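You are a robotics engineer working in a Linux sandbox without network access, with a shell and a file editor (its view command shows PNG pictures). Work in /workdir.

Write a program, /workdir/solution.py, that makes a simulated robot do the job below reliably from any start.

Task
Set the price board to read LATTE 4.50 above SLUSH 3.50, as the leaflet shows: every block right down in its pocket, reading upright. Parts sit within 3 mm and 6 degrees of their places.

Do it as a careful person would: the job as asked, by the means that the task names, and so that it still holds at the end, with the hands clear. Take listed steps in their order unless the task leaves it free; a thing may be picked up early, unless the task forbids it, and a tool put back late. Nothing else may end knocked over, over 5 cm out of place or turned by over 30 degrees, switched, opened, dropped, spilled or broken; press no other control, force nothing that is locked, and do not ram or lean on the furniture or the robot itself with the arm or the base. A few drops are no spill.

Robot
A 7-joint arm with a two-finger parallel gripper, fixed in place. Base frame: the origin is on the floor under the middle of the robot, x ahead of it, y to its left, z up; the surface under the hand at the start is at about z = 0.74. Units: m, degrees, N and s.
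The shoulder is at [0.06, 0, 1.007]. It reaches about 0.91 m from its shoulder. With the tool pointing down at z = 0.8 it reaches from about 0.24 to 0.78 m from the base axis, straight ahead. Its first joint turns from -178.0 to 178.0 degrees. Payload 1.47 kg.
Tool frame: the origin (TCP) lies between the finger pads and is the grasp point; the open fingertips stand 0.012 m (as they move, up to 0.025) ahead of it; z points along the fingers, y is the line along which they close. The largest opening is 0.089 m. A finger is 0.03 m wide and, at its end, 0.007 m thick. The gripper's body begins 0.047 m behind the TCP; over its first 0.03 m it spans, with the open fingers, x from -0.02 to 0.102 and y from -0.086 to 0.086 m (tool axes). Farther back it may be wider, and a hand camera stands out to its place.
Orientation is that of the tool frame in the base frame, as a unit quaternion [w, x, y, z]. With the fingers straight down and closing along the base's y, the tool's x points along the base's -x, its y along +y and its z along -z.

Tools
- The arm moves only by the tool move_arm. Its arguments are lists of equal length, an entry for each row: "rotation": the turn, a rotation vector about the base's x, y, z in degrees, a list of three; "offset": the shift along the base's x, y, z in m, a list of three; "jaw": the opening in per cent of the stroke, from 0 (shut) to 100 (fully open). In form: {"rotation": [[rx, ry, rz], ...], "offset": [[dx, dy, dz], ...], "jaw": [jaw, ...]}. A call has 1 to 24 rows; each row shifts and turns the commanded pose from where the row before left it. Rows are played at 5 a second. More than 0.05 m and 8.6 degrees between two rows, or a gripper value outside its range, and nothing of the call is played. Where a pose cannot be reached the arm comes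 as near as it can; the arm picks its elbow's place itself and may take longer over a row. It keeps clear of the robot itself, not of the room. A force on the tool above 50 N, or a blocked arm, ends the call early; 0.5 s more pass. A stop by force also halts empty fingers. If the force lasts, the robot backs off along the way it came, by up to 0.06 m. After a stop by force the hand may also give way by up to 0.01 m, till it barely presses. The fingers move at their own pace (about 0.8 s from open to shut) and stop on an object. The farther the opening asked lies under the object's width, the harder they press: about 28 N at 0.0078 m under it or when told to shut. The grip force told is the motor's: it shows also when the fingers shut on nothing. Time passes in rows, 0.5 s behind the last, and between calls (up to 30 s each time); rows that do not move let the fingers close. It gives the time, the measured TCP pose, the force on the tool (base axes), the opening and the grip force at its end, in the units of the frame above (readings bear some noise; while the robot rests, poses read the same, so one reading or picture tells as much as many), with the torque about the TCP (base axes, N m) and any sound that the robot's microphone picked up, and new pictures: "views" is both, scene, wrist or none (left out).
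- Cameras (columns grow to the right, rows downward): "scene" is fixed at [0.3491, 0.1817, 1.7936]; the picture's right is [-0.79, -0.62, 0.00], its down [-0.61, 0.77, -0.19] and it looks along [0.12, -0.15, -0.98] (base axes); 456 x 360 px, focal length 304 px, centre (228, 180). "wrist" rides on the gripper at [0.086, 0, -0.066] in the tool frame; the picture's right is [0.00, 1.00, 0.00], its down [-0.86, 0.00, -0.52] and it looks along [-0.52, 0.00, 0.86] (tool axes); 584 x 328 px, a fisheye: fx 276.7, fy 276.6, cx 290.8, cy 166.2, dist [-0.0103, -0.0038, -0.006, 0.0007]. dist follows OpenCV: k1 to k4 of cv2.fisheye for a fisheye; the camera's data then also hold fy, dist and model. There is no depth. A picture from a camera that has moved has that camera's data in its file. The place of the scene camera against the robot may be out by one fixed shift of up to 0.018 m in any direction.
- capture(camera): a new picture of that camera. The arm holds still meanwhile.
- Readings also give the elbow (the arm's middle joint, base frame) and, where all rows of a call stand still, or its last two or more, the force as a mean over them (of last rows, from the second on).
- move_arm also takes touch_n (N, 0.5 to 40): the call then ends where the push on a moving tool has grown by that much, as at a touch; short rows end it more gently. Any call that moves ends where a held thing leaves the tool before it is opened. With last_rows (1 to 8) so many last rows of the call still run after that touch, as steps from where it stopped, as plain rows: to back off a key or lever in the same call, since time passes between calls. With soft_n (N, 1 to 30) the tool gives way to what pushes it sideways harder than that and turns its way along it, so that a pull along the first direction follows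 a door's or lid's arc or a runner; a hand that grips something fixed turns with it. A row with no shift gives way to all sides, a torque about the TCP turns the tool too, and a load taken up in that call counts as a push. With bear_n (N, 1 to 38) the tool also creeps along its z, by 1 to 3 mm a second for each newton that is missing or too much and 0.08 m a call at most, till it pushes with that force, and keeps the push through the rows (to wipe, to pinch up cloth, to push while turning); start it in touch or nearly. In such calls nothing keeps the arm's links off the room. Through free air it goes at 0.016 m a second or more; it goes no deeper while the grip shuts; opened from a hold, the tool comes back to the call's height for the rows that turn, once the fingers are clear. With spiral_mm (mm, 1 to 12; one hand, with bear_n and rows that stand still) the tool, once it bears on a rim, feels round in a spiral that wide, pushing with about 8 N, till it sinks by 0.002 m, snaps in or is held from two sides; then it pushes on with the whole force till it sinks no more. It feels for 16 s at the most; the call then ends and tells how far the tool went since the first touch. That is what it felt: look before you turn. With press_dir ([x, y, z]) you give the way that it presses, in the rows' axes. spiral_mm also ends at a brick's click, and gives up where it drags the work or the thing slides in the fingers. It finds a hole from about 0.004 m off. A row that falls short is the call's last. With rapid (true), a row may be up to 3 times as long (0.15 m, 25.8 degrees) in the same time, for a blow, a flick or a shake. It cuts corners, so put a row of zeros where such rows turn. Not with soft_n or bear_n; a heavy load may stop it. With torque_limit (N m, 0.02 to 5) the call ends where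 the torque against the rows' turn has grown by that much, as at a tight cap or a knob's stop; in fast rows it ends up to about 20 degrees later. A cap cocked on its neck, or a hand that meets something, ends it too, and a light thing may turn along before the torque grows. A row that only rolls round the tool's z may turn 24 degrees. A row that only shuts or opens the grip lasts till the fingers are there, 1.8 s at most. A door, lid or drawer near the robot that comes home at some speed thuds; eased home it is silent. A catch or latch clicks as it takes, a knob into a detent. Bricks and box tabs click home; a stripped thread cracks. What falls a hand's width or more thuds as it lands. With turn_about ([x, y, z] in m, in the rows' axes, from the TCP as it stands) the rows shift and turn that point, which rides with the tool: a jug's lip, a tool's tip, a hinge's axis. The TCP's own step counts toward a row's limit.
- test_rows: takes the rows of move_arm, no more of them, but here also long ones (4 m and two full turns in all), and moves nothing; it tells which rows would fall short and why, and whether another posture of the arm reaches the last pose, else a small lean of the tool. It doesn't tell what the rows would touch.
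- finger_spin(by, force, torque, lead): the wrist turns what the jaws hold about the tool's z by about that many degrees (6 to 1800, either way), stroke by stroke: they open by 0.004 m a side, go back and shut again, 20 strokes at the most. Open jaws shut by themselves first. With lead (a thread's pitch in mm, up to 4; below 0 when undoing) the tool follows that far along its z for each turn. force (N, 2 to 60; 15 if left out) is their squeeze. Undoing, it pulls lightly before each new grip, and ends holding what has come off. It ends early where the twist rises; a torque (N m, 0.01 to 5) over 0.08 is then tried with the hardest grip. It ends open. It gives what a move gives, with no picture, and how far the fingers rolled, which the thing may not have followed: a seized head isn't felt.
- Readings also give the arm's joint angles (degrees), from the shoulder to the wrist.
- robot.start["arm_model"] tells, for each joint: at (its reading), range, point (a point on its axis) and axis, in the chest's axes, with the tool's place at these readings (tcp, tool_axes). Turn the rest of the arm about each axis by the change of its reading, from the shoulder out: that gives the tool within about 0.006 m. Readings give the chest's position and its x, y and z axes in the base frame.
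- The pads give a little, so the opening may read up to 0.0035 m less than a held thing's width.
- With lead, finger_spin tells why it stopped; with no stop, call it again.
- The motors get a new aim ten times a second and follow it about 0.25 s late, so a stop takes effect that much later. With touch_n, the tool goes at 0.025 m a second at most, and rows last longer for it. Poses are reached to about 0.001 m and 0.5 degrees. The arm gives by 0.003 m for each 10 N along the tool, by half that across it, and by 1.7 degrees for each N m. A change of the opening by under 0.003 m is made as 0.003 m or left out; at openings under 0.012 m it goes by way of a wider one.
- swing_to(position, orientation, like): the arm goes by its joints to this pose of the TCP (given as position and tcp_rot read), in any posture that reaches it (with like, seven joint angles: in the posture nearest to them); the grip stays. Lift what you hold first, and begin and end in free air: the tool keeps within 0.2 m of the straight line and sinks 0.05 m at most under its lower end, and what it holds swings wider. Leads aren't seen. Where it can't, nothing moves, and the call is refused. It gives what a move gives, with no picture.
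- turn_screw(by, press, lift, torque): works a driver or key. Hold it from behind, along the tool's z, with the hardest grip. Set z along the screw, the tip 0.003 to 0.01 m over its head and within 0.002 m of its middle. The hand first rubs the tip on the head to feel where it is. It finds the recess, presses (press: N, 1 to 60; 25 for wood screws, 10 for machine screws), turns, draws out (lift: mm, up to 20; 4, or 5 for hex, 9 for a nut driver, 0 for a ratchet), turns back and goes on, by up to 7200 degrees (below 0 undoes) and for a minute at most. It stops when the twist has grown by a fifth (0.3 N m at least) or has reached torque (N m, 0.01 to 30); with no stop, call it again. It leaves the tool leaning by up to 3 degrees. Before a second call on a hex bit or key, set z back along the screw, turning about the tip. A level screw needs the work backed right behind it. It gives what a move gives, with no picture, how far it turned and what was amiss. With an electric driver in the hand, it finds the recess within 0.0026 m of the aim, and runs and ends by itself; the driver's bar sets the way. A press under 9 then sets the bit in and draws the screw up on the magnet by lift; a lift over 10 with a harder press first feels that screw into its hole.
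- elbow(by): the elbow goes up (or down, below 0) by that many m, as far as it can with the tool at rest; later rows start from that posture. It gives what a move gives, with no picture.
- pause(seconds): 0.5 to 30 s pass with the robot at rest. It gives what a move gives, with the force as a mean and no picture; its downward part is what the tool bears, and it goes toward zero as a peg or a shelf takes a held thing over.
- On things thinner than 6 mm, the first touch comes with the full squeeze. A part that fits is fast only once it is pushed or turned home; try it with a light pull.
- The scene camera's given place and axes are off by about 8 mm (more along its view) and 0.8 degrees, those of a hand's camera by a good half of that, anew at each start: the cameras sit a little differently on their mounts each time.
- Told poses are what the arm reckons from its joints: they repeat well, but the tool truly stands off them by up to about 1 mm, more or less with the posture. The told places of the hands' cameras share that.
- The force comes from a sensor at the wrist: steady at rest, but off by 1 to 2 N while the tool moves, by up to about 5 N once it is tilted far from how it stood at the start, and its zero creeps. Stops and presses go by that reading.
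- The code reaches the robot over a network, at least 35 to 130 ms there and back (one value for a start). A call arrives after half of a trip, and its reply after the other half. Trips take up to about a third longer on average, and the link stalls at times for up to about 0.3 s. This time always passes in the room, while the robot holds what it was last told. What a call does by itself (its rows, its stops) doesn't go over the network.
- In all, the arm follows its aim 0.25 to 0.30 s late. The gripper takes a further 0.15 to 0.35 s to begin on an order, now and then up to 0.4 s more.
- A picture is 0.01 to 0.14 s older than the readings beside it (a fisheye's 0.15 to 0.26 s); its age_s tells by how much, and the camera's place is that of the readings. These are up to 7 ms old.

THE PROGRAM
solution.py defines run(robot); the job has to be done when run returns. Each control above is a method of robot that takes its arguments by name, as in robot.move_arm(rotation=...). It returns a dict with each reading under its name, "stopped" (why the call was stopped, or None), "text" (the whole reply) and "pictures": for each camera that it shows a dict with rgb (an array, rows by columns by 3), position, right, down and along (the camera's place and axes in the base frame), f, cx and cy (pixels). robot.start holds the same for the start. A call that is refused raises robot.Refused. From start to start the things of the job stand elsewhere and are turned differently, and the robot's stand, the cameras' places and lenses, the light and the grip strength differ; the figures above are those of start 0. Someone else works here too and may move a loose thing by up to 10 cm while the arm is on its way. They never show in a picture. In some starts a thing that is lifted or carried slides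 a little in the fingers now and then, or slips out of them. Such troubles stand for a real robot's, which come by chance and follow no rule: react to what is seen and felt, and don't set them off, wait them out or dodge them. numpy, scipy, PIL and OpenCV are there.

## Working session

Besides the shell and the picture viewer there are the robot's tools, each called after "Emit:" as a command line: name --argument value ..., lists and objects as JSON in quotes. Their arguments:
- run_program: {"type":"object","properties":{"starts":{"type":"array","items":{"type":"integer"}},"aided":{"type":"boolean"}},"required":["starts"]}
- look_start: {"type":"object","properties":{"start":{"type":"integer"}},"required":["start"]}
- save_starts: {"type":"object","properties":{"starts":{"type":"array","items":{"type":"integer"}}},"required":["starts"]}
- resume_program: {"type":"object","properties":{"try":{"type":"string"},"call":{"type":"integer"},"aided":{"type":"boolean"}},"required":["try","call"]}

Start 0 reads:
t: 0.0
position: [0.4489, -0.1129, 1.0719]
tcp_rot: [0.0, 0.001, 1.0, 0.001]
force: [0.0, 0.0, 0.0]
torque: [0.0, 0.0, 0.0]
width: 0.0888
gripper_force: 0.0
joint angles: [-101.0, -42.7, 59.2, 112.2, 35.7, 92.5, 131.8]
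elbow: [0.1391, 0.167, 1.2411]
chest position: [-0.0001, -0.0001, 1.0073]
chest axes: [[1.0, 0.0, 0.0], [0.0, 1.0, 0.0], [0.0, 0.0, 1.0]]
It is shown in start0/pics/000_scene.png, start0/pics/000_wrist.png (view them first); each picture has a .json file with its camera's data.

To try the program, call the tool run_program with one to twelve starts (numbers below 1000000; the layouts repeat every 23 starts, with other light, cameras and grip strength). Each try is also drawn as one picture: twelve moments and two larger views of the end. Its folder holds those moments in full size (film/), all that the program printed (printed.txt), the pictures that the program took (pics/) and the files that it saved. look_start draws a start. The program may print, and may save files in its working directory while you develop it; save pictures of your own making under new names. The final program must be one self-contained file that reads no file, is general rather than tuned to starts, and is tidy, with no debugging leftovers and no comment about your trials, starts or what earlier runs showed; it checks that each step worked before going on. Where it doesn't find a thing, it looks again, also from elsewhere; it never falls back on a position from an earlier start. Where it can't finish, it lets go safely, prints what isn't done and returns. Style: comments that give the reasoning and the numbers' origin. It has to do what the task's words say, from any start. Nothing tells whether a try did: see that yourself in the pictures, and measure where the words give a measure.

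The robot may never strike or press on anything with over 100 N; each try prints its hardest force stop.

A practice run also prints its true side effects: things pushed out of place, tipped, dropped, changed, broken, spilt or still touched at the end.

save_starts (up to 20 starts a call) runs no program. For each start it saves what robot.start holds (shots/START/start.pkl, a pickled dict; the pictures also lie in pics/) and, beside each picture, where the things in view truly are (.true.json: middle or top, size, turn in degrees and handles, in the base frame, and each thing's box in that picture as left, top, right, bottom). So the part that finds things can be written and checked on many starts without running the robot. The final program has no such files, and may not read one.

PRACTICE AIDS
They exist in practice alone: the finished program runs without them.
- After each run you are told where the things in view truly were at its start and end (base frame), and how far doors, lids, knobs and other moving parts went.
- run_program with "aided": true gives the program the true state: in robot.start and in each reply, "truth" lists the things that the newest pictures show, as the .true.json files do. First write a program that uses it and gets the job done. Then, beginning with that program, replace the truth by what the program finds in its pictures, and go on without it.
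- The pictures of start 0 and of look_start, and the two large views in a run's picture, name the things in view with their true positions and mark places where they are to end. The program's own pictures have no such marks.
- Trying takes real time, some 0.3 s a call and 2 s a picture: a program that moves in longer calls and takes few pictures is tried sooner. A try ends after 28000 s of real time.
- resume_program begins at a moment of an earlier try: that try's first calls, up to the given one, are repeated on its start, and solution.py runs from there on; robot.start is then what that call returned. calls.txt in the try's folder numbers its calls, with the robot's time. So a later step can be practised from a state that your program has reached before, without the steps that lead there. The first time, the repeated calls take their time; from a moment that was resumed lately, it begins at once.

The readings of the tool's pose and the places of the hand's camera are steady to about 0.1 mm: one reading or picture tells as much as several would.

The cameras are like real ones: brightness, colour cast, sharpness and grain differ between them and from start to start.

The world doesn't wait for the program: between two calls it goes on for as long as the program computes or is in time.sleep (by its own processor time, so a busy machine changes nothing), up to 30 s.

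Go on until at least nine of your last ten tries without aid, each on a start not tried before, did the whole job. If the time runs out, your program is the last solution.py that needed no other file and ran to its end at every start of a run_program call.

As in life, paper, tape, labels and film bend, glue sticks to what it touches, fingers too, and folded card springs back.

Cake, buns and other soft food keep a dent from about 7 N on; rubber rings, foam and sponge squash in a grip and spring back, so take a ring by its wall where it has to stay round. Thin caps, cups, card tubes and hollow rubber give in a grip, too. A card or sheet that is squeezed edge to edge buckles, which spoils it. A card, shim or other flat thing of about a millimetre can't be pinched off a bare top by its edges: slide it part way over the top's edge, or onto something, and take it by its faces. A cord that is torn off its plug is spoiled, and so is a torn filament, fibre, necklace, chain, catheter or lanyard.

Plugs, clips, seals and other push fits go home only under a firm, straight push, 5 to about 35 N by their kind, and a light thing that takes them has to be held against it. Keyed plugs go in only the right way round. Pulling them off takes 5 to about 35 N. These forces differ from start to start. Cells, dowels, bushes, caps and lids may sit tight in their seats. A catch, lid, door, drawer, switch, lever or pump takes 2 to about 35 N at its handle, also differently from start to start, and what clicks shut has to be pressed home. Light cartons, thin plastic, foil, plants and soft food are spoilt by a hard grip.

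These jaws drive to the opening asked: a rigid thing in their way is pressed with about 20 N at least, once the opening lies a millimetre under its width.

```bash
cd /workdir; ls -laR . | head -50; cat start0/pics/*.json; nproc; python3 -V
```

```text
.:
total 16
drwxr-xr-x  4 agent agent 4096 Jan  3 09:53 .
drwxr-xr-x 22 root  root  4096 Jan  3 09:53 ..
drwxr-xr-x  2 agent agent 4096 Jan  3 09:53 pics
drwxr-xr-x  3 agent agent 4096 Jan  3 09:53 start0

./pics:
total 8
drwxr-xr-x 2 agent agent 4096 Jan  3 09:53 .
drwxr-xr-x 4 agent agent 4096 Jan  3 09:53 ..

./start0:
total 12
drwxr-xr-x 3 agent agent 4096 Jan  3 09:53 .
drwxr-xr-x 4 agent agent 4096 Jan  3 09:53 ..
drwxr-xr-x 2 agent agent 4096 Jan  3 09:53 pics

./start0/pics:
total 568
drwxr-xr-x 2 agent agent   4096 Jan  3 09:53 .
drwxr-xr-x 3 agent agent   4096 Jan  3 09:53 ..
-rw-r--r-- 1 agent agent    199 Jan  1  1970 000_scene.json
-rw-r--r-- 1 agent agent 278288 Jan  1  1970 000_scene.png
-rw-r--r-- 1 agent agent    269 Jan  1  1970 000_wrist.json
-rw-r--r-- 1 agent agent 283438 Jan  1  1970 000_wrist.png
{"position": [0.3491, 0.1817, 1.7936], "right": [-0.7873, -0.6166, 0.0], "down": [-0.6055, 0.7731, -0.1891], "along": [0.1166, -0.1489, -0.9819], "f": 304.5, "cx": 228.0, "cy": 180.0, "age_s": 0.074}{"position": [0.3627, -0.1134, 1.1377], "right": [0.0022, 1.0, 0.0013], "down": [0.8557, -0.0025, 0.5175], "along": [0.5175, 0.0, -0.8557], "f": 276.7, "cx": 290.8, "cy": 166.2, "fy": 276.6, "dist": [-0.0103, -0.0038, -0.006, 0.0007], "model": "fisheye", "age_s": 0.17}2
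Python 3.13.15
```

View /workdir/start0/pics/000_scene.png

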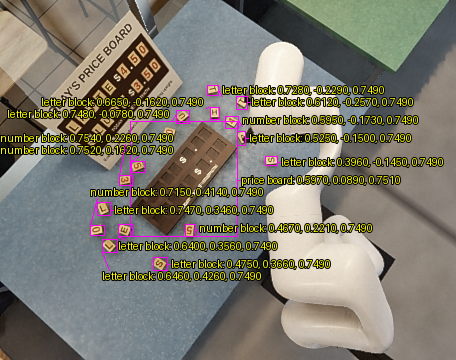

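View /workdir/start0/pics/000_wrist.png

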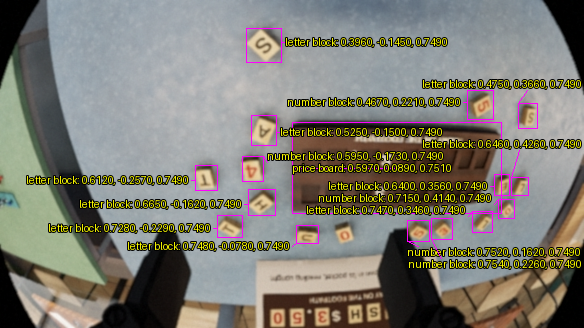

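Emit:
save_starts --starts '[0,1,2,3,4,5,6,7,8,9,10,11]'

```text
shots/0: start.pkl, pics/000_scene.true.json, pics/000_wrist.true.json
shots/1: start.pkl, pics/000_scene.true.json, pics/000_wrist.true.json
shots/2: start.pkl, pics/000_scene.true.json, pics/000_wrist.true.json
shots/3: start.pkl, pics/000_scene.true.json, pics/000_wrist.true.json
shots/4: start.pkl, pics/000_scene.true.json, pics/000_wrist.true.json
shots/5: start.pkl, pics/000_scene.true.json, pics/000_wrist.true.json
shots/6: start.pkl, pics/000_scene.true.json, pics/000_wrist.true.json
shots/7: start.pkl, pics/000_scene.true.json, pics/000_wrist.true.json
shots/8: start.pkl, pics/000_scene.true.json, pics/000_wrist.true.json
shots/9: start.pkl, pics/000_scene.true.json, pics/000_wrist.true.json
shots/10: start.pkl, pics/000_scene.true.json, pics/000_wrist.true.json
shots/11: start.pkl, pics/000_scene.true.json, pics/000_wrist.true.json
```

Emit:
look_start --start 1

```text
t: 0.0
position: [0.3682, 0.2937, 0.9894]
tcp_rot: [-0.001, -0.001, 1.0, 0.0]
force: [0.0, 0.0, 0.0]
torque: [0.0, 0.0, 0.0]
width: 0.0888
gripper_force: 0.1
joint angles: [42.1, -9.1, 1.4, 123.1, 0.3, 66.1, -136.7]
elbow: [0.0629, 0.0052, 1.3047]
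chest position: [-0.0, 0.0001, 1.0071]
chest axes: [[1.0, 0.0, 0.0], [0.0, 1.0, 0.0], [0.0, 0.0, 1.0]]
pictures: runs/002_start1/pics/000_scene.png, runs/002_start1/pics/000_wrist.png
```

```bash
cd /workdir; ls -R shots/0 runs; cat shots/0/pics/000_scene.true.json; echo; python3 -c "
import pickle
d=pickle.load(open('shots/0/start.pkl','rb'))
for k,v in d.items():
    if k!='pictures': print(k,v)
for k,v in d['pictures'].items(): print(k,{a:b for a,b in v.items() if a!='rgb'})
"; pip list 2>/dev/null; fc-list | head -30
```

```text
runs:
002_start1

runs/002_start1:
pics

runs/002_start1/pics:
000_scene.json
000_scene.png
000_wrist.json
000_wrist.png

shots/0:
pics
start.pkl

shots/0/pics:
000_scene.json
000_scene.png
000_scene.true.json
000_wrist.json
000_wrist.png
000_wrist.true.json
{"time_s": 0.0, "things": [{"name": "price board", "centre": [0.597, 0.089, 0.751], "size": [0.39, 0.16, 0.022], "yaw": -90.0, "tilt": 0, "foot_top_z": [0.74, 0.762], "box": [130, 121, 237, 236]}, {"name": "letter block", "centre": [0.747, 0.346, 0.749], "size": [0.028, 0.038, 0.018], "yaw": -116.0, "tilt": 0, "foot_top_z": [0.74, 0.758], "box": [97, 202, 110, 215]}, {"name": "letter block", "centre": [0.525, -0.15, 0.749], "size": [0.028, 0.038, 0.018], "yaw": -114.0, "tilt": 0, "foot_top_z": [0.74, 0.758], "box": [237, 131, 245, 145]}, {"name": "letter block", "centre": [0.728, -0.229, 0.749], "size": [0.028, 0.038, 0.018], "yaw": 143.0, "tilt": 0, "foot_top_z": [0.74, 0.758], "box": [207, 85, 218, 95]}, {"name": "letter block", "centre": [0.612, -0.257, 0.749], "size": [0.028, 0.038, 0.018], "yaw": -86.0, "tilt": 0, "foot_top_z": [0.74, 0.758], "box": [236, 96, 247, 109]}, {"name": "letter block", "centre": [0.64, 0.356, 0.749], "size": [0.028, 0.038, 0.018], "yaw": -72.0, "tilt": 0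, "foot_top_z": [0.74, 0.758], "box": [118, 224, 132, 236]}, {"name": "number block", "centre": [0.595, -0.173, 0.749], "size": [0.028, 0.038, 0.018], "yaw": -86.0, "tilt": 0, "foot_top_z": [0.74, 0.758], "box": [225, 116, 238, 128]}, {"name": "number block", "centre": [0.752, 0.162, 0.749], "size": [0.028, 0.038, 0.018], "yaw": 151.0, "tilt": 0, "foot_top_z": [0.74, 0.758], "box": [131, 161, 145, 172]}, {"name": "number block", "centre": [0.715, 0.414, 0.749], "size": [0.028, 0.038, 0.018], "yaw": 141.0, "tilt": 0, "foot_top_z": [0.74, 0.758], "box": [90, 225, 104, 235]}, {"name": "letter block", "centre": [0.396, -0.145, 0.749], "size": [0.028, 0.038, 0.018], "yaw": -46.0, "tilt": 0, "foot_top_z": [0.74, 0.758], "box": [265, 156, 277, 165]}, {"name": "letter block", "centre": [0.646, 0.426, 0.749], "size": [0.028, 0.038, 0.018], "yaw": -93.0, "tilt": 0, "foot_top_z": [0.74, 0.758], "box": [102, 239, 117, 252]}, {"name": "letter block", "centre": [0.748, -0.078, 0.749], "size": [0.028, 0.038, 0.018], "yaw": -11.0, "tilt": 0, "foot_top_z": [0.74, 0.758], "box": [176, 110, 189, 123]}, {"name": "letter block", "centre": [0.475, 0.366, 0.749], "size": [0.028, 0.038, 0.018], "yaw": -84.0, "tilt": 0, "foot_top_z": [0.74, 0.758], "box": [153, 257, 167, 270]}, {"name": "letter block", "centre": [0.665, -0.162, 0.749], "size": [0.028, 0.038, 0.018], "yaw": -138.0, "tilt": 0, "foot_top_z": [0.74, 0.758], "box": [210, 107, 219, 119]}, {"name": "number block", "centre": [0.754, 0.226, 0.749], "size": [0.028, 0.038, 0.018], "yaw": 140.0, "tilt": 0, "foot_top_z": [0.74, 0.758], "box": [119, 175, 132, 185]}, {"name": "number block", "centre": [0.467, 0.221, 0.749], "size": [0.028, 0.038, 0.018], "yaw": 32.0, "tilt": 0, "foot_top_z": [0.74, 0.758], "box": [185, 224, 195, 236]}]}
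stopped None
text t: 0.0
position: [0.4489, -0.1129, 1.0719]
tcp_rot: [0.0, 0.001, 1.0, 0.001]
force: [0.0, 0.0, 0.0]
torque: [0.0, 0.0, 0.0]
width: 0.0888
gripper_force: 0.0
joint angles: [-101.0, -42.7, 59.2, 112.2, 35.7, 92.5, 131.8]
elbow: [0.1391, 0.167, 1.2411]
chest position: [-0.0001, -0.0001, 1.0073]
chest axes: [[1.0, 0.0, 0.0], [0.0, 1.0, 0.0], [0.0, 0.0, 1.0]]
t 0.0
position [0.4489, -0.1129, 1.0719]
tcp_rot [0.0, 0.001, 1.0, 0.001]
force [0.0, 0.0, 0.0]
torque [0.0, 0.0, 0.0]
width 0.0888
gripper_force 0.0
joint angles [-101.0, -42.7, 59.2, 112.2, 35.7, 92.5, 131.8]
elbow [0.1391, 0.167, 1.2411]
chest position [-0.0001, -0.0001, 1.0073]
chest axes [[1.0, 0.0, 0.0], [0.0, 1.0, 0.0], [0.0, 0.0, 1.0]]
arm_model {'at': [-101.04, -42.66, 59.22, 112.16, 35.71, 92.52, 131.81], 'range': [[-175.0, 175.0], [-116.0, 118.0], [-175.0, 175.0], [-3.0, 181.0], [-175.0, 175.0], [-95.0, 178.0], [-175.0, 175.0]], 'point': [[0.06, 0.0, 0.0], [0.06, 0.0, 0.0], [0.098, 0.1949, 0.2155], [0.1385, 0.1668, 0.2337], [0.3982, -0.0563, 0.3116], [0.3982, -0.0563, 0.3116], [0.4489, -0.1129, 0.2146]], 'axis': [[0.0, 0.0, 1.0], [0.9815, -0.1916, 0.0], [0.1298, 0.665, 0.7354], [0.6233, 0.5221, -0.5822], [0.6653, -0.7453, 0.0438], [0.746, 0.6659, 0.0012], [0.0007, 0.001, -1.0]], 'slides': [False, False, False, False, False, False, False], 'tcp': [0.449, -0.1128, 0.0648], 'tool_axes': [[-1.0, 0.0009, -0.0007], [0.0009, 1.0, 0.001], [0.0007, 0.001, -1.0]]}
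scene {'position': array([0.3491, 0.1817, 1.7936]), 'right': array([-0.7873, -0.6166,  0.    ]), 'down': array([-0.6055,  0.7731, -0.1891]), 'along': array([ 0.1166, -0.1489, -0.9819]), 'f': 304.5, 'cx': 228.0, 'cy': 180.0, 'age_s': 0.074}
wrist {'position': array([ 0.3627, -0.1134,  1.1377]), 'right': array([0.0022, 1.    , 0.0013]), 'down': array([ 0.8557, -0.0025,  0.5175]), 'along': array([ 0.5175,  0.    , -0.8557]), 'f': 276.7, 'cx': 290.8, 'cy': 166.2, 'fy': 276.6, 'dist': array([-0.0103, -0.0038, -0.006 ,  0.0007]), 'model': 'fisheye', 'age_s': 0.17}bash: fc-list: command not found
```

View /workdir/runs/002_start1/pics/000_scene.png

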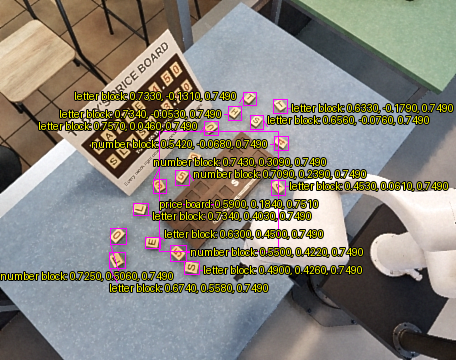

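View /workdir/runs/002_start1/pics/000_wrist.png

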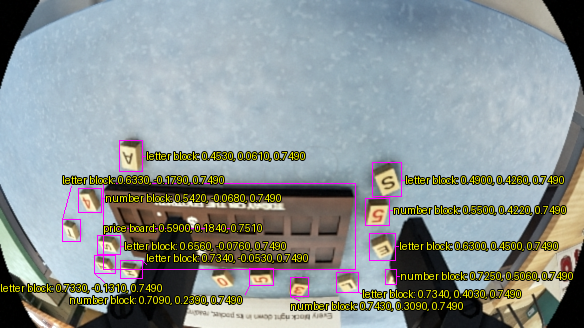

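Emit:
save_starts --starts '[12,13,14,15,16,17,18,19,20,21,22]'

```text
shots/12: start.pkl, pics/000_scene.true.json, pics/000_wrist.true.json
shots/13: start.pkl, pics/000_scene.true.json, pics/000_wrist.true.json
shots/14: start.pkl, pics/000_scene.true.json, pics/000_wrist.true.json
shots/15: start.pkl, pics/000_scene.true.json, pics/000_wrist.true.json
shots/16: start.pkl, pics/000_scene.true.json, pics/000_wrist.true.json
shots/17: start.pkl, pics/000_scene.true.json, pics/000_wrist.true.json
shots/18: start.pkl, pics/000_scene.true.json, pics/000_wrist.true.json
shots/19: start.pkl, pics/000_scene.true.json, pics/000_wrist.true.json
shots/20: start.pkl, pics/000_scene.true.json, pics/000_wrist.true.json
shots/21: start.pkl, pics/000_scene.true.json, pics/000_wrist.true.json
shots/22: start.pkl, pics/000_scene.true.json, pics/000_wrist.true.json
```

View /workdir/v/a.png

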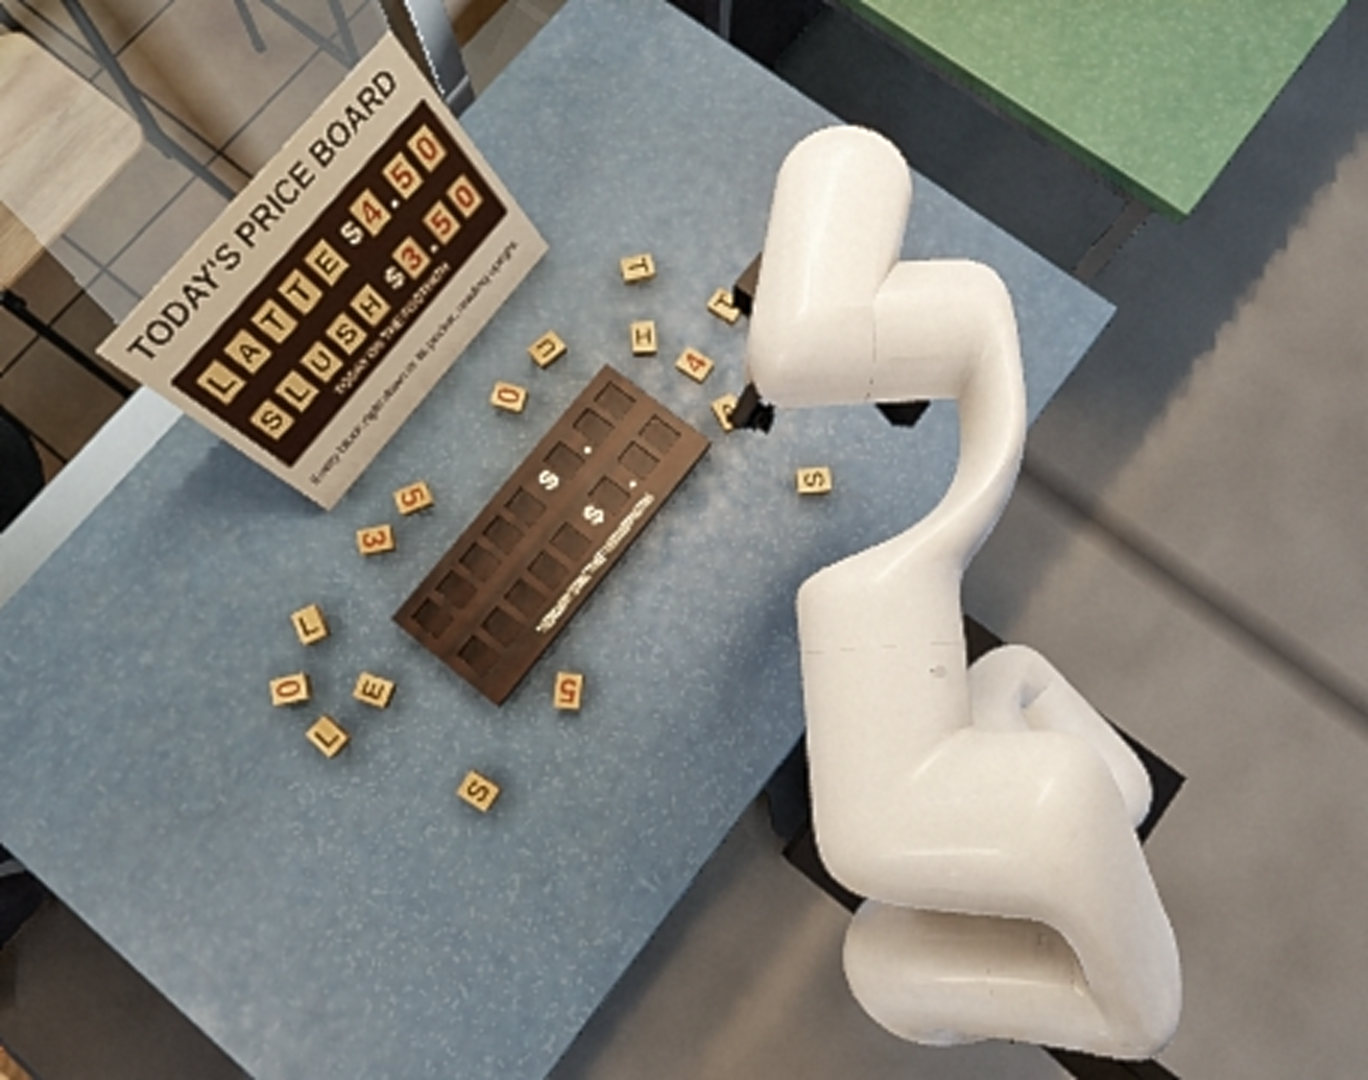

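View /workdir/v/b.png

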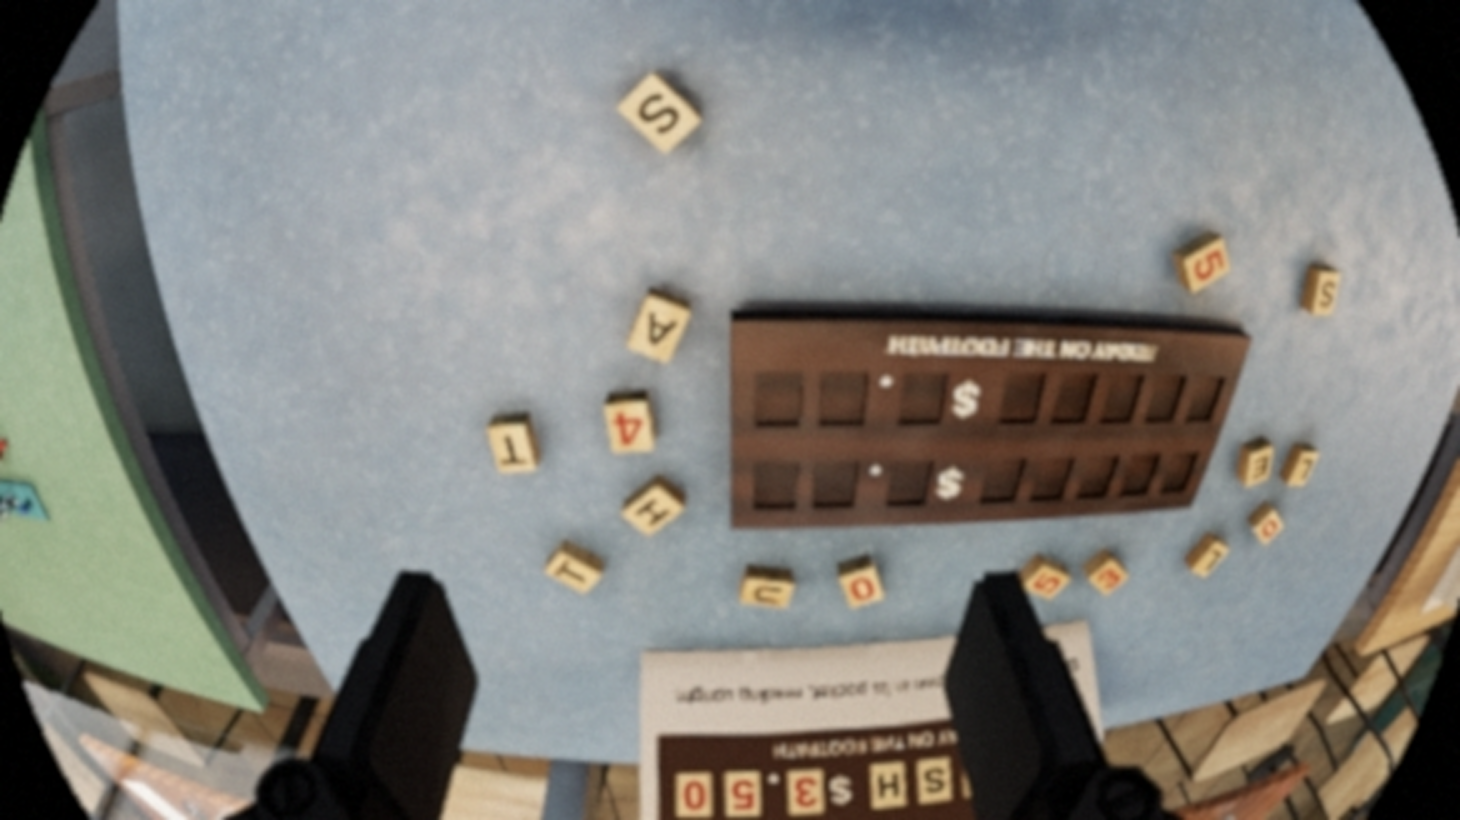

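```bash
cd /workdir; python3 -c "
import cv2,numpy as np,json,pickle
for k in range(2):
    ims=[cv2.imread(f'shots/{i}/pics/000_scene.png') if i<23 else np.zeros((360,456,3),np.uint8) for i in range(12*k,12*k+12)]
    cv2.imwrite(f'v/s{k}.png',np.vstack([np.hstack(ims[r*4:r*4+4]) for r in range(3)]))
    ims=[cv2.imread(f'shots/{i}/pics/000_wrist.png') if i<23 else np.zeros((328,584,3),np.uint8) for i in range(12*k,12*k+12)]
    cv2.imwrite(f'v/w{k}.png',np.vstack([np.hstack(ims[r*3:r*3+3]) for r in range(4)]))
for i in range(23):
    d=pickle.load(open(f'shots/{i}/start.pkl','rb'))
    t=json.load(open(f'shots/{i}/pics/000_scene.true.json'))['things']
    b=[x for x in t if x['name']=='price board'][0]
    bl=np.array([x['centre'] for x in t if 'block' in x['name']])
    D=np.linalg.norm(bl[:,None]-bl[None],axis=2)+np.eye(len(bl))
    print(i,b['centre'],b['size'],b['yaw'],len(bl),set(x['name'] for x in t if 'block' not in x['name']),set(tuple(x['size']) for x in t if 'block' in x['name']),bl.min(0),bl.max(0),'r',np.hypot(bl[:,0]-.06,bl[:,1]).max().round(3),np.hypot(bl[:,0]-.06,bl[:,1]).min().round(3),'d',D.min().round(3))
    print('   ',d['position'],d['tcp_rot'],d['joint angles'],d['chest position'],d['pictures']['wrist']['f'],d['pictures']['scene']['f'],d['pictures']['scene']['position'])
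"
```

```text
0 [0.597, 0.089, 0.751] [0.39, 0.16, 0.022] -90.0 15 {'price board'} {(0.028, 0.038, 0.018)} [ 0.396 -0.257  0.749] [0.754 0.426 0.749] r 0.775 0.366 d 0.064
    [0.4489, -0.1129, 1.0719] [0.0, 0.001, 1.0, 0.001] [-101.0, -42.7, 59.2, 112.2, 35.7, 92.5, 131.8] [-0.0001, -0.0001, 1.0073] 276.7 304.5 [0.3491 0.1817 1.7936]
1 [0.59, 0.184, 0.751] [0.39, 0.16, 0.022] -90.0 15 {'price board'} {(0.028, 0.038, 0.018)} [ 0.453 -0.179  0.749] [0.757 0.558 0.749] r 0.836 0.398 d 0.06
    [0.3682, 0.2937, 0.9894] [-0.001, -0.001, 1.0, 0.0] [42.1, -9.1, 1.4, 123.1, 0.3, 66.1, -136.7] [-0.0, 0.0001, 1.0071] 276.7 327.3 [0.3676 0.4179 1.7577]
2 [0.559, 0.002, 0.751] [0.39, 0.16, 0.022] -95.0 15 {'price board'} {(0.028, 0.038, 0.018)} [ 0.402 -0.378  0.749] [0.767 0.34  0.749] r 0.726 0.398 d 0.066
    [0.3707, 0.1263, 1.0228] [0.0, 0.0, 1.0, 0.0] [68.0, -36.1, -35.8, 133.2, -20.6, 78.2, -137.8] [-0.0, 0.0001, 1.0068] 276.7 478.5 [-0.0239 -0.5297  1.3574]
3 [0.585, 0.105, 0.751] [0.39, 0.16, 0.022] -95.0 15 {'price board'} {(0.028, 0.038, 0.018)} [ 0.437 -0.217  0.749] [0.815 0.427 0.749] r 0.817 0.439 d 0.064
    [0.369, 0.1307, 1.0823] [0.0, 0.0, 1.0, 0.0] [69.2, -35.0, -33.1, 123.4, -18.3, 87.3, -138.0] [-0.0, 0.0002, 1.007] 276.7 281.1 [0.3853 0.3482 1.7256]
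4 [0.511, 0.004, 0.751] [0.39, 0.16, 0.022] -97.0 15 {'price board'} {(0.028, 0.038, 0.018)} [ 0.429 -0.338  0.749] [0.786 0.33  0.749] r 0.745 0.442 d 0.055
    [0.3822, 0.1451, 1.0908] [-0.001, 0.0, 1.0, 0.0] [69.2, -30.3, -33.3, 119.3, -16.1, 87.0, -139.4] [0.0002, 0.0, 1.0071] 276.7 356.1 [ 0.2015 -0.4628  1.5786]
5 [0.598, 0.129, 0.751] [0.39, 0.16, 0.022] -87.0 15 {'price board'} {(0.028, 0.038, 0.018)} [ 0.452 -0.219  0.749] [0.735 0.474 0.749] r 0.813 0.401 d 0.062
    [0.4569, -0.276, 1.0143] [0.0, 0.0, 1.0, 0.0] [-30.6, 1.1, -4.3, 107.8, 0.1, 71.0, 145.1] [-0.0001, -0.0001, 1.007] 276.7 397.6 [0.1763 0.1706 1.7614]
6 [0.556, 0.203, 0.751] [0.39, 0.16, 0.022] 89.0 15 {'price board'} {(0.028, 0.038, 0.018)} [ 0.418 -0.149  0.749] [0.747 0.557 0.749] r 0.86 0.359 d 0.061
    [0.3896, 0.3648, 1.0616] [0.0, 0.0, 1.0, 0.0] [47.6, 2.4, 0.3, 98.6, 0.0, 79.0, -132.1] [-0.0001, 0.0, 1.0069] 276.7 462.8 [0.1828 0.5549 2.0867]
7 [0.521, 0.047, 0.751] [0.39, 0.16, 0.022] -80.0 15 {'price board'} {(0.028, 0.038, 0.018)} [ 0.412 -0.294  0.749] [0.794 0.421 0.749] r 0.771 0.447 d 0.08
    [0.3667, 0.0339, 1.0865] [0.0, 0.0, 1.0, 0.0] [71.6, -50.1, -39.5, 125.0, -29.5, 96.7, -140.0] [0.0, 0.0, 1.007] 276.7 301.9 [ 0.3369 -0.0186  1.8018]
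8 [0.575, 0.041, 0.751] [0.39, 0.16, 0.022] -90.0 15 {'price board'} {(0.028, 0.038, 0.018)} [ 0.429 -0.347  0.749] [0.732 0.422 0.749] r 0.724 0.405 d 0.057
    [0.4599, 0.0575, 1.012] [0.002, 0.0, 1.0, 0.001] [91.2, -44.5, -62.8, 121.5, -38.8, 84.1, -138.5] [-0.0001, 0.0001, 1.0069] 276.7 494.5 [ 0.2072 -0.1137  2.101 ]
9 [0.515, 0.09, 0.751] [0.39, 0.16, 0.022] -94.0 15 {'price board'} {(0.028, 0.038, 0.018)} [ 0.375 -0.277  0.749] [0.757 0.445 0.749] r 0.783 0.453 d 0.055
    [0.265, 0.2793, 0.9864] [0.001, 0.0, 1.0, 0.0] [53.3, -24.8, 0.4, 137.7, 0.1, 67.1, -126.4] [0.0001, -0.0001, 1.0071] 276.7 397.6 [0.3188 0.0911 1.8186]
10 [0.515, 0.048, 0.751] [0.39, 0.16, 0.022] -98.0 15 {'price board'} {(0.028, 0.038, 0.018)} [ 0.429 -0.318  0.749] [0.705 0.396 0.749] r 0.688 0.436 d 0.067
    [0.4232, -0.3259, 1.0727] [0.0, 0.0, 1.0, 0.0] [-69.2, 2.0, 27.9, 97.6, -0.9, 80.7, 138.8] [-0.0001, -0.0002, 1.0069] 276.7 349.2 [ 0.3289 -0.1628  1.7291]
11 [0.574, 0.06, 0.751] [0.39, 0.16, 0.022] -90.0 15 {'price board'} {(0.028, 0.038, 0.018)} [ 0.382 -0.317  0.749] [0.729 0.407 0.749] r 0.771 0.429 d 0.072
    [0.4456, 0.1284, 0.9838] [0.0, 0.0, 1.0, 0.0] [95.4, -35.7, -64.1, 125.5, -33.0, 74.7, -134.0] [-0.0001, 0.0, 1.0071] 276.7 494.5 [ 0.1761 -0.2162  2.1314]
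12 [0.528, 0.095, 0.751] [0.39, 0.16, 0.022] -84.0 15 {'price board'} {(0.028, 0.038, 0.018)} [ 0.463 -0.275  0.749] [0.709 0.442 0.749] r 0.742 0.429 d 0.053
    [0.4197, -0.1953, 1.0307] [0.0, 0.0, 1.0, 0.0] [-40.8, -13.7, 11.0, 120.5, 2.7, 72.9, 149.2] [0.0001, 0.0001, 1.0069] 276.7 397.9 [0.211  0.7941 1.3537]
13 [0.518, 0.201, 0.751] [0.39, 0.16, 0.022] -90.0 15 {'price board'} {(0.028, 0.038, 0.018)} [ 0.442 -0.15   0.749] [0.747 0.55  0.749] r 0.853 0.462 d 0.061
    [0.3934, 0.2426, 1.0773] [-0.001, 0.002, 1.0, 0.001] [44.1, -12.9, -7.2, 112.3, -1.5, 80.6, -142.5] [-0.0001, -0.0, 1.007] 276.7 494.5 [ 0.1425 -0.0168  2.0951]
14 [0.513, 0.107, 0.751] [0.39, 0.16, 0.022] -91.0 15 {'price board'} {(0.028, 0.038, 0.018)} [ 0.382 -0.288  0.749] [0.746 0.423 0.749] r 0.795 0.386 d 0.062
    [0.3689, -0.1486, 1.0826] [0.0, 0.0, 1.0, 0.0] [-33.3, -26.4, 5.9, 123.0, 2.6, 83.3, 151.6] [0.0, -0.0001, 1.007] 276.7 364.0 [0.3167 0.1181 1.8222]
15 [0.53, 0.203, 0.751] [0.39, 0.16, 0.022] -87.0 15 {'price board'} {(0.028, 0.038, 0.018)} [ 0.405 -0.161  0.749] [0.732 0.547 0.749] r 0.829 0.363 d 0.061
    [0.1883, 0.3034, 1.0237] [0.0, 0.0, 1.0, 0.0] [67.2, -29.3, -0.1, 135.0, -0.1, 74.3, -112.8] [-0.0001, -0.0, 1.0071] 276.7 295.6 [0.3483 0.2245 1.8051]
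16 [0.613, 0.099, 0.751] [0.39, 0.16, 0.022] -86.0 15 {'price board'} {(0.028, 0.038, 0.018)} [ 0.454 -0.256  0.749] [0.773 0.463 0.749] r 0.805 0.406 d 0.062
    [0.3669, 0.3879, 1.0885] [0.0, 0.0, 1.0, 0.0] [51.2, 3.4, 0.4, 93.0, 0.0, 83.6, -128.3] [0.0, 0.0001, 1.0071] 276.7 400.3 [0.379  0.1937 1.7742]
17 [0.519, 0.038, 0.751] [0.39, 0.16, 0.022] -86.0 15 {'price board'} {(0.028, 0.038, 0.018)} [ 0.419 -0.343  0.749] [0.782 0.404 0.749] r 0.791 0.422 d 0.065
    [0.4528, 0.0957, 1.0694] [0.0, 0.001, 1.0, 0.0] [93.4, -37.8, -58.3, 113.2, -31.4, 89.1, -137.9] [0.0001, 0.0, 1.0072] 276.7 494.5 [ 0.1961 -0.0557  2.0932]
18 [0.512, 0.205, 0.751] [0.39, 0.16, 0.022] -88.0 15 {'price board'} {(0.028, 0.038, 0.018)} [ 0.404 -0.182  0.749] [0.772 0.49  0.749] r 0.838 0.363 d 0.049
    [0.4534, 0.0937, 1.0834] [0.0, 0.001, 1.0, 0.001] [92.9, -36.7, -57.5, 110.9, -30.2, 90.7, -139.1] [-0.0001, 0.0, 1.0072] 276.7 357.6 [0.327  0.294  1.8135]
19 [0.552, 0.139, 0.751] [0.39, 0.16, 0.022] -94.0 15 {'price board'} {(0.028, 0.038, 0.018)} [ 0.384 -0.214  0.749] [0.745 0.499 0.749] r 0.767 0.346 d 0.061
    [0.4128, 0.3386, 1.0273] [0.0, 0.0, 1.0, 0.0] [42.1, 2.0, 1.7, 104.6, -0.1, 73.4, -136.1] [0.0, -0.0001, 1.007] 276.7 446.6 [0.2211 0.3992 2.0788]
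20 [0.518, 0.203, 0.751] [0.39, 0.16, 0.022] -93.0 15 {'price board'} {(0.028, 0.038, 0.018)} [ 0.386 -0.168  0.749] [0.754 0.545 0.749] r 0.831 0.415 d 0.055
    [0.4161, 0.2021, 1.0257] [0.0, 0.0, 1.0, 0.0] [61.7, -15.4, -28.6, 121.1, -7.7, 72.6, -143.8] [0.0001, -0.0001, 1.0071] 276.7 494.5 [ 0.1421 -0.0719  2.1082]
21 [0.547, 0.036, 0.751] [0.39, 0.16, 0.022] -81.0 15 {'price board'} {(0.028, 0.038, 0.018)} [ 0.387 -0.306  0.749] [0.775 0.36  0.749] r 0.762 0.449 d 0.057
    [0.4535, 0.2553, 1.0369] [0.0, 0.0, 1.0, 0.0] [32.8, -2.0, 0.1, 107.7, 0.0, 74.3, -147.1] [0.0001, -0.0, 1.0069] 276.7 345.2 [ 0.2529 -0.2358  1.7698]
22 [0.55, -0.001, 0.751] [0.39, 0.16, 0.022] -85.0 15 {'price board'} {(0.028, 0.038, 0.018)} [ 0.388 -0.334  0.749] [0.731 0.398 0.749] r 0.713 0.405 d 0.053
    [0.4942, -0.2012, 0.9849] [0.0, 0.0, 1.0, 0.0] [-19.3, 1.1, -5.6, 112.7, 0.1, 66.3, 155.0] [0.0002, 0.0001, 1.0071] 276.7 482.8 [ 0.2183 -0.1944  2.1219]
```

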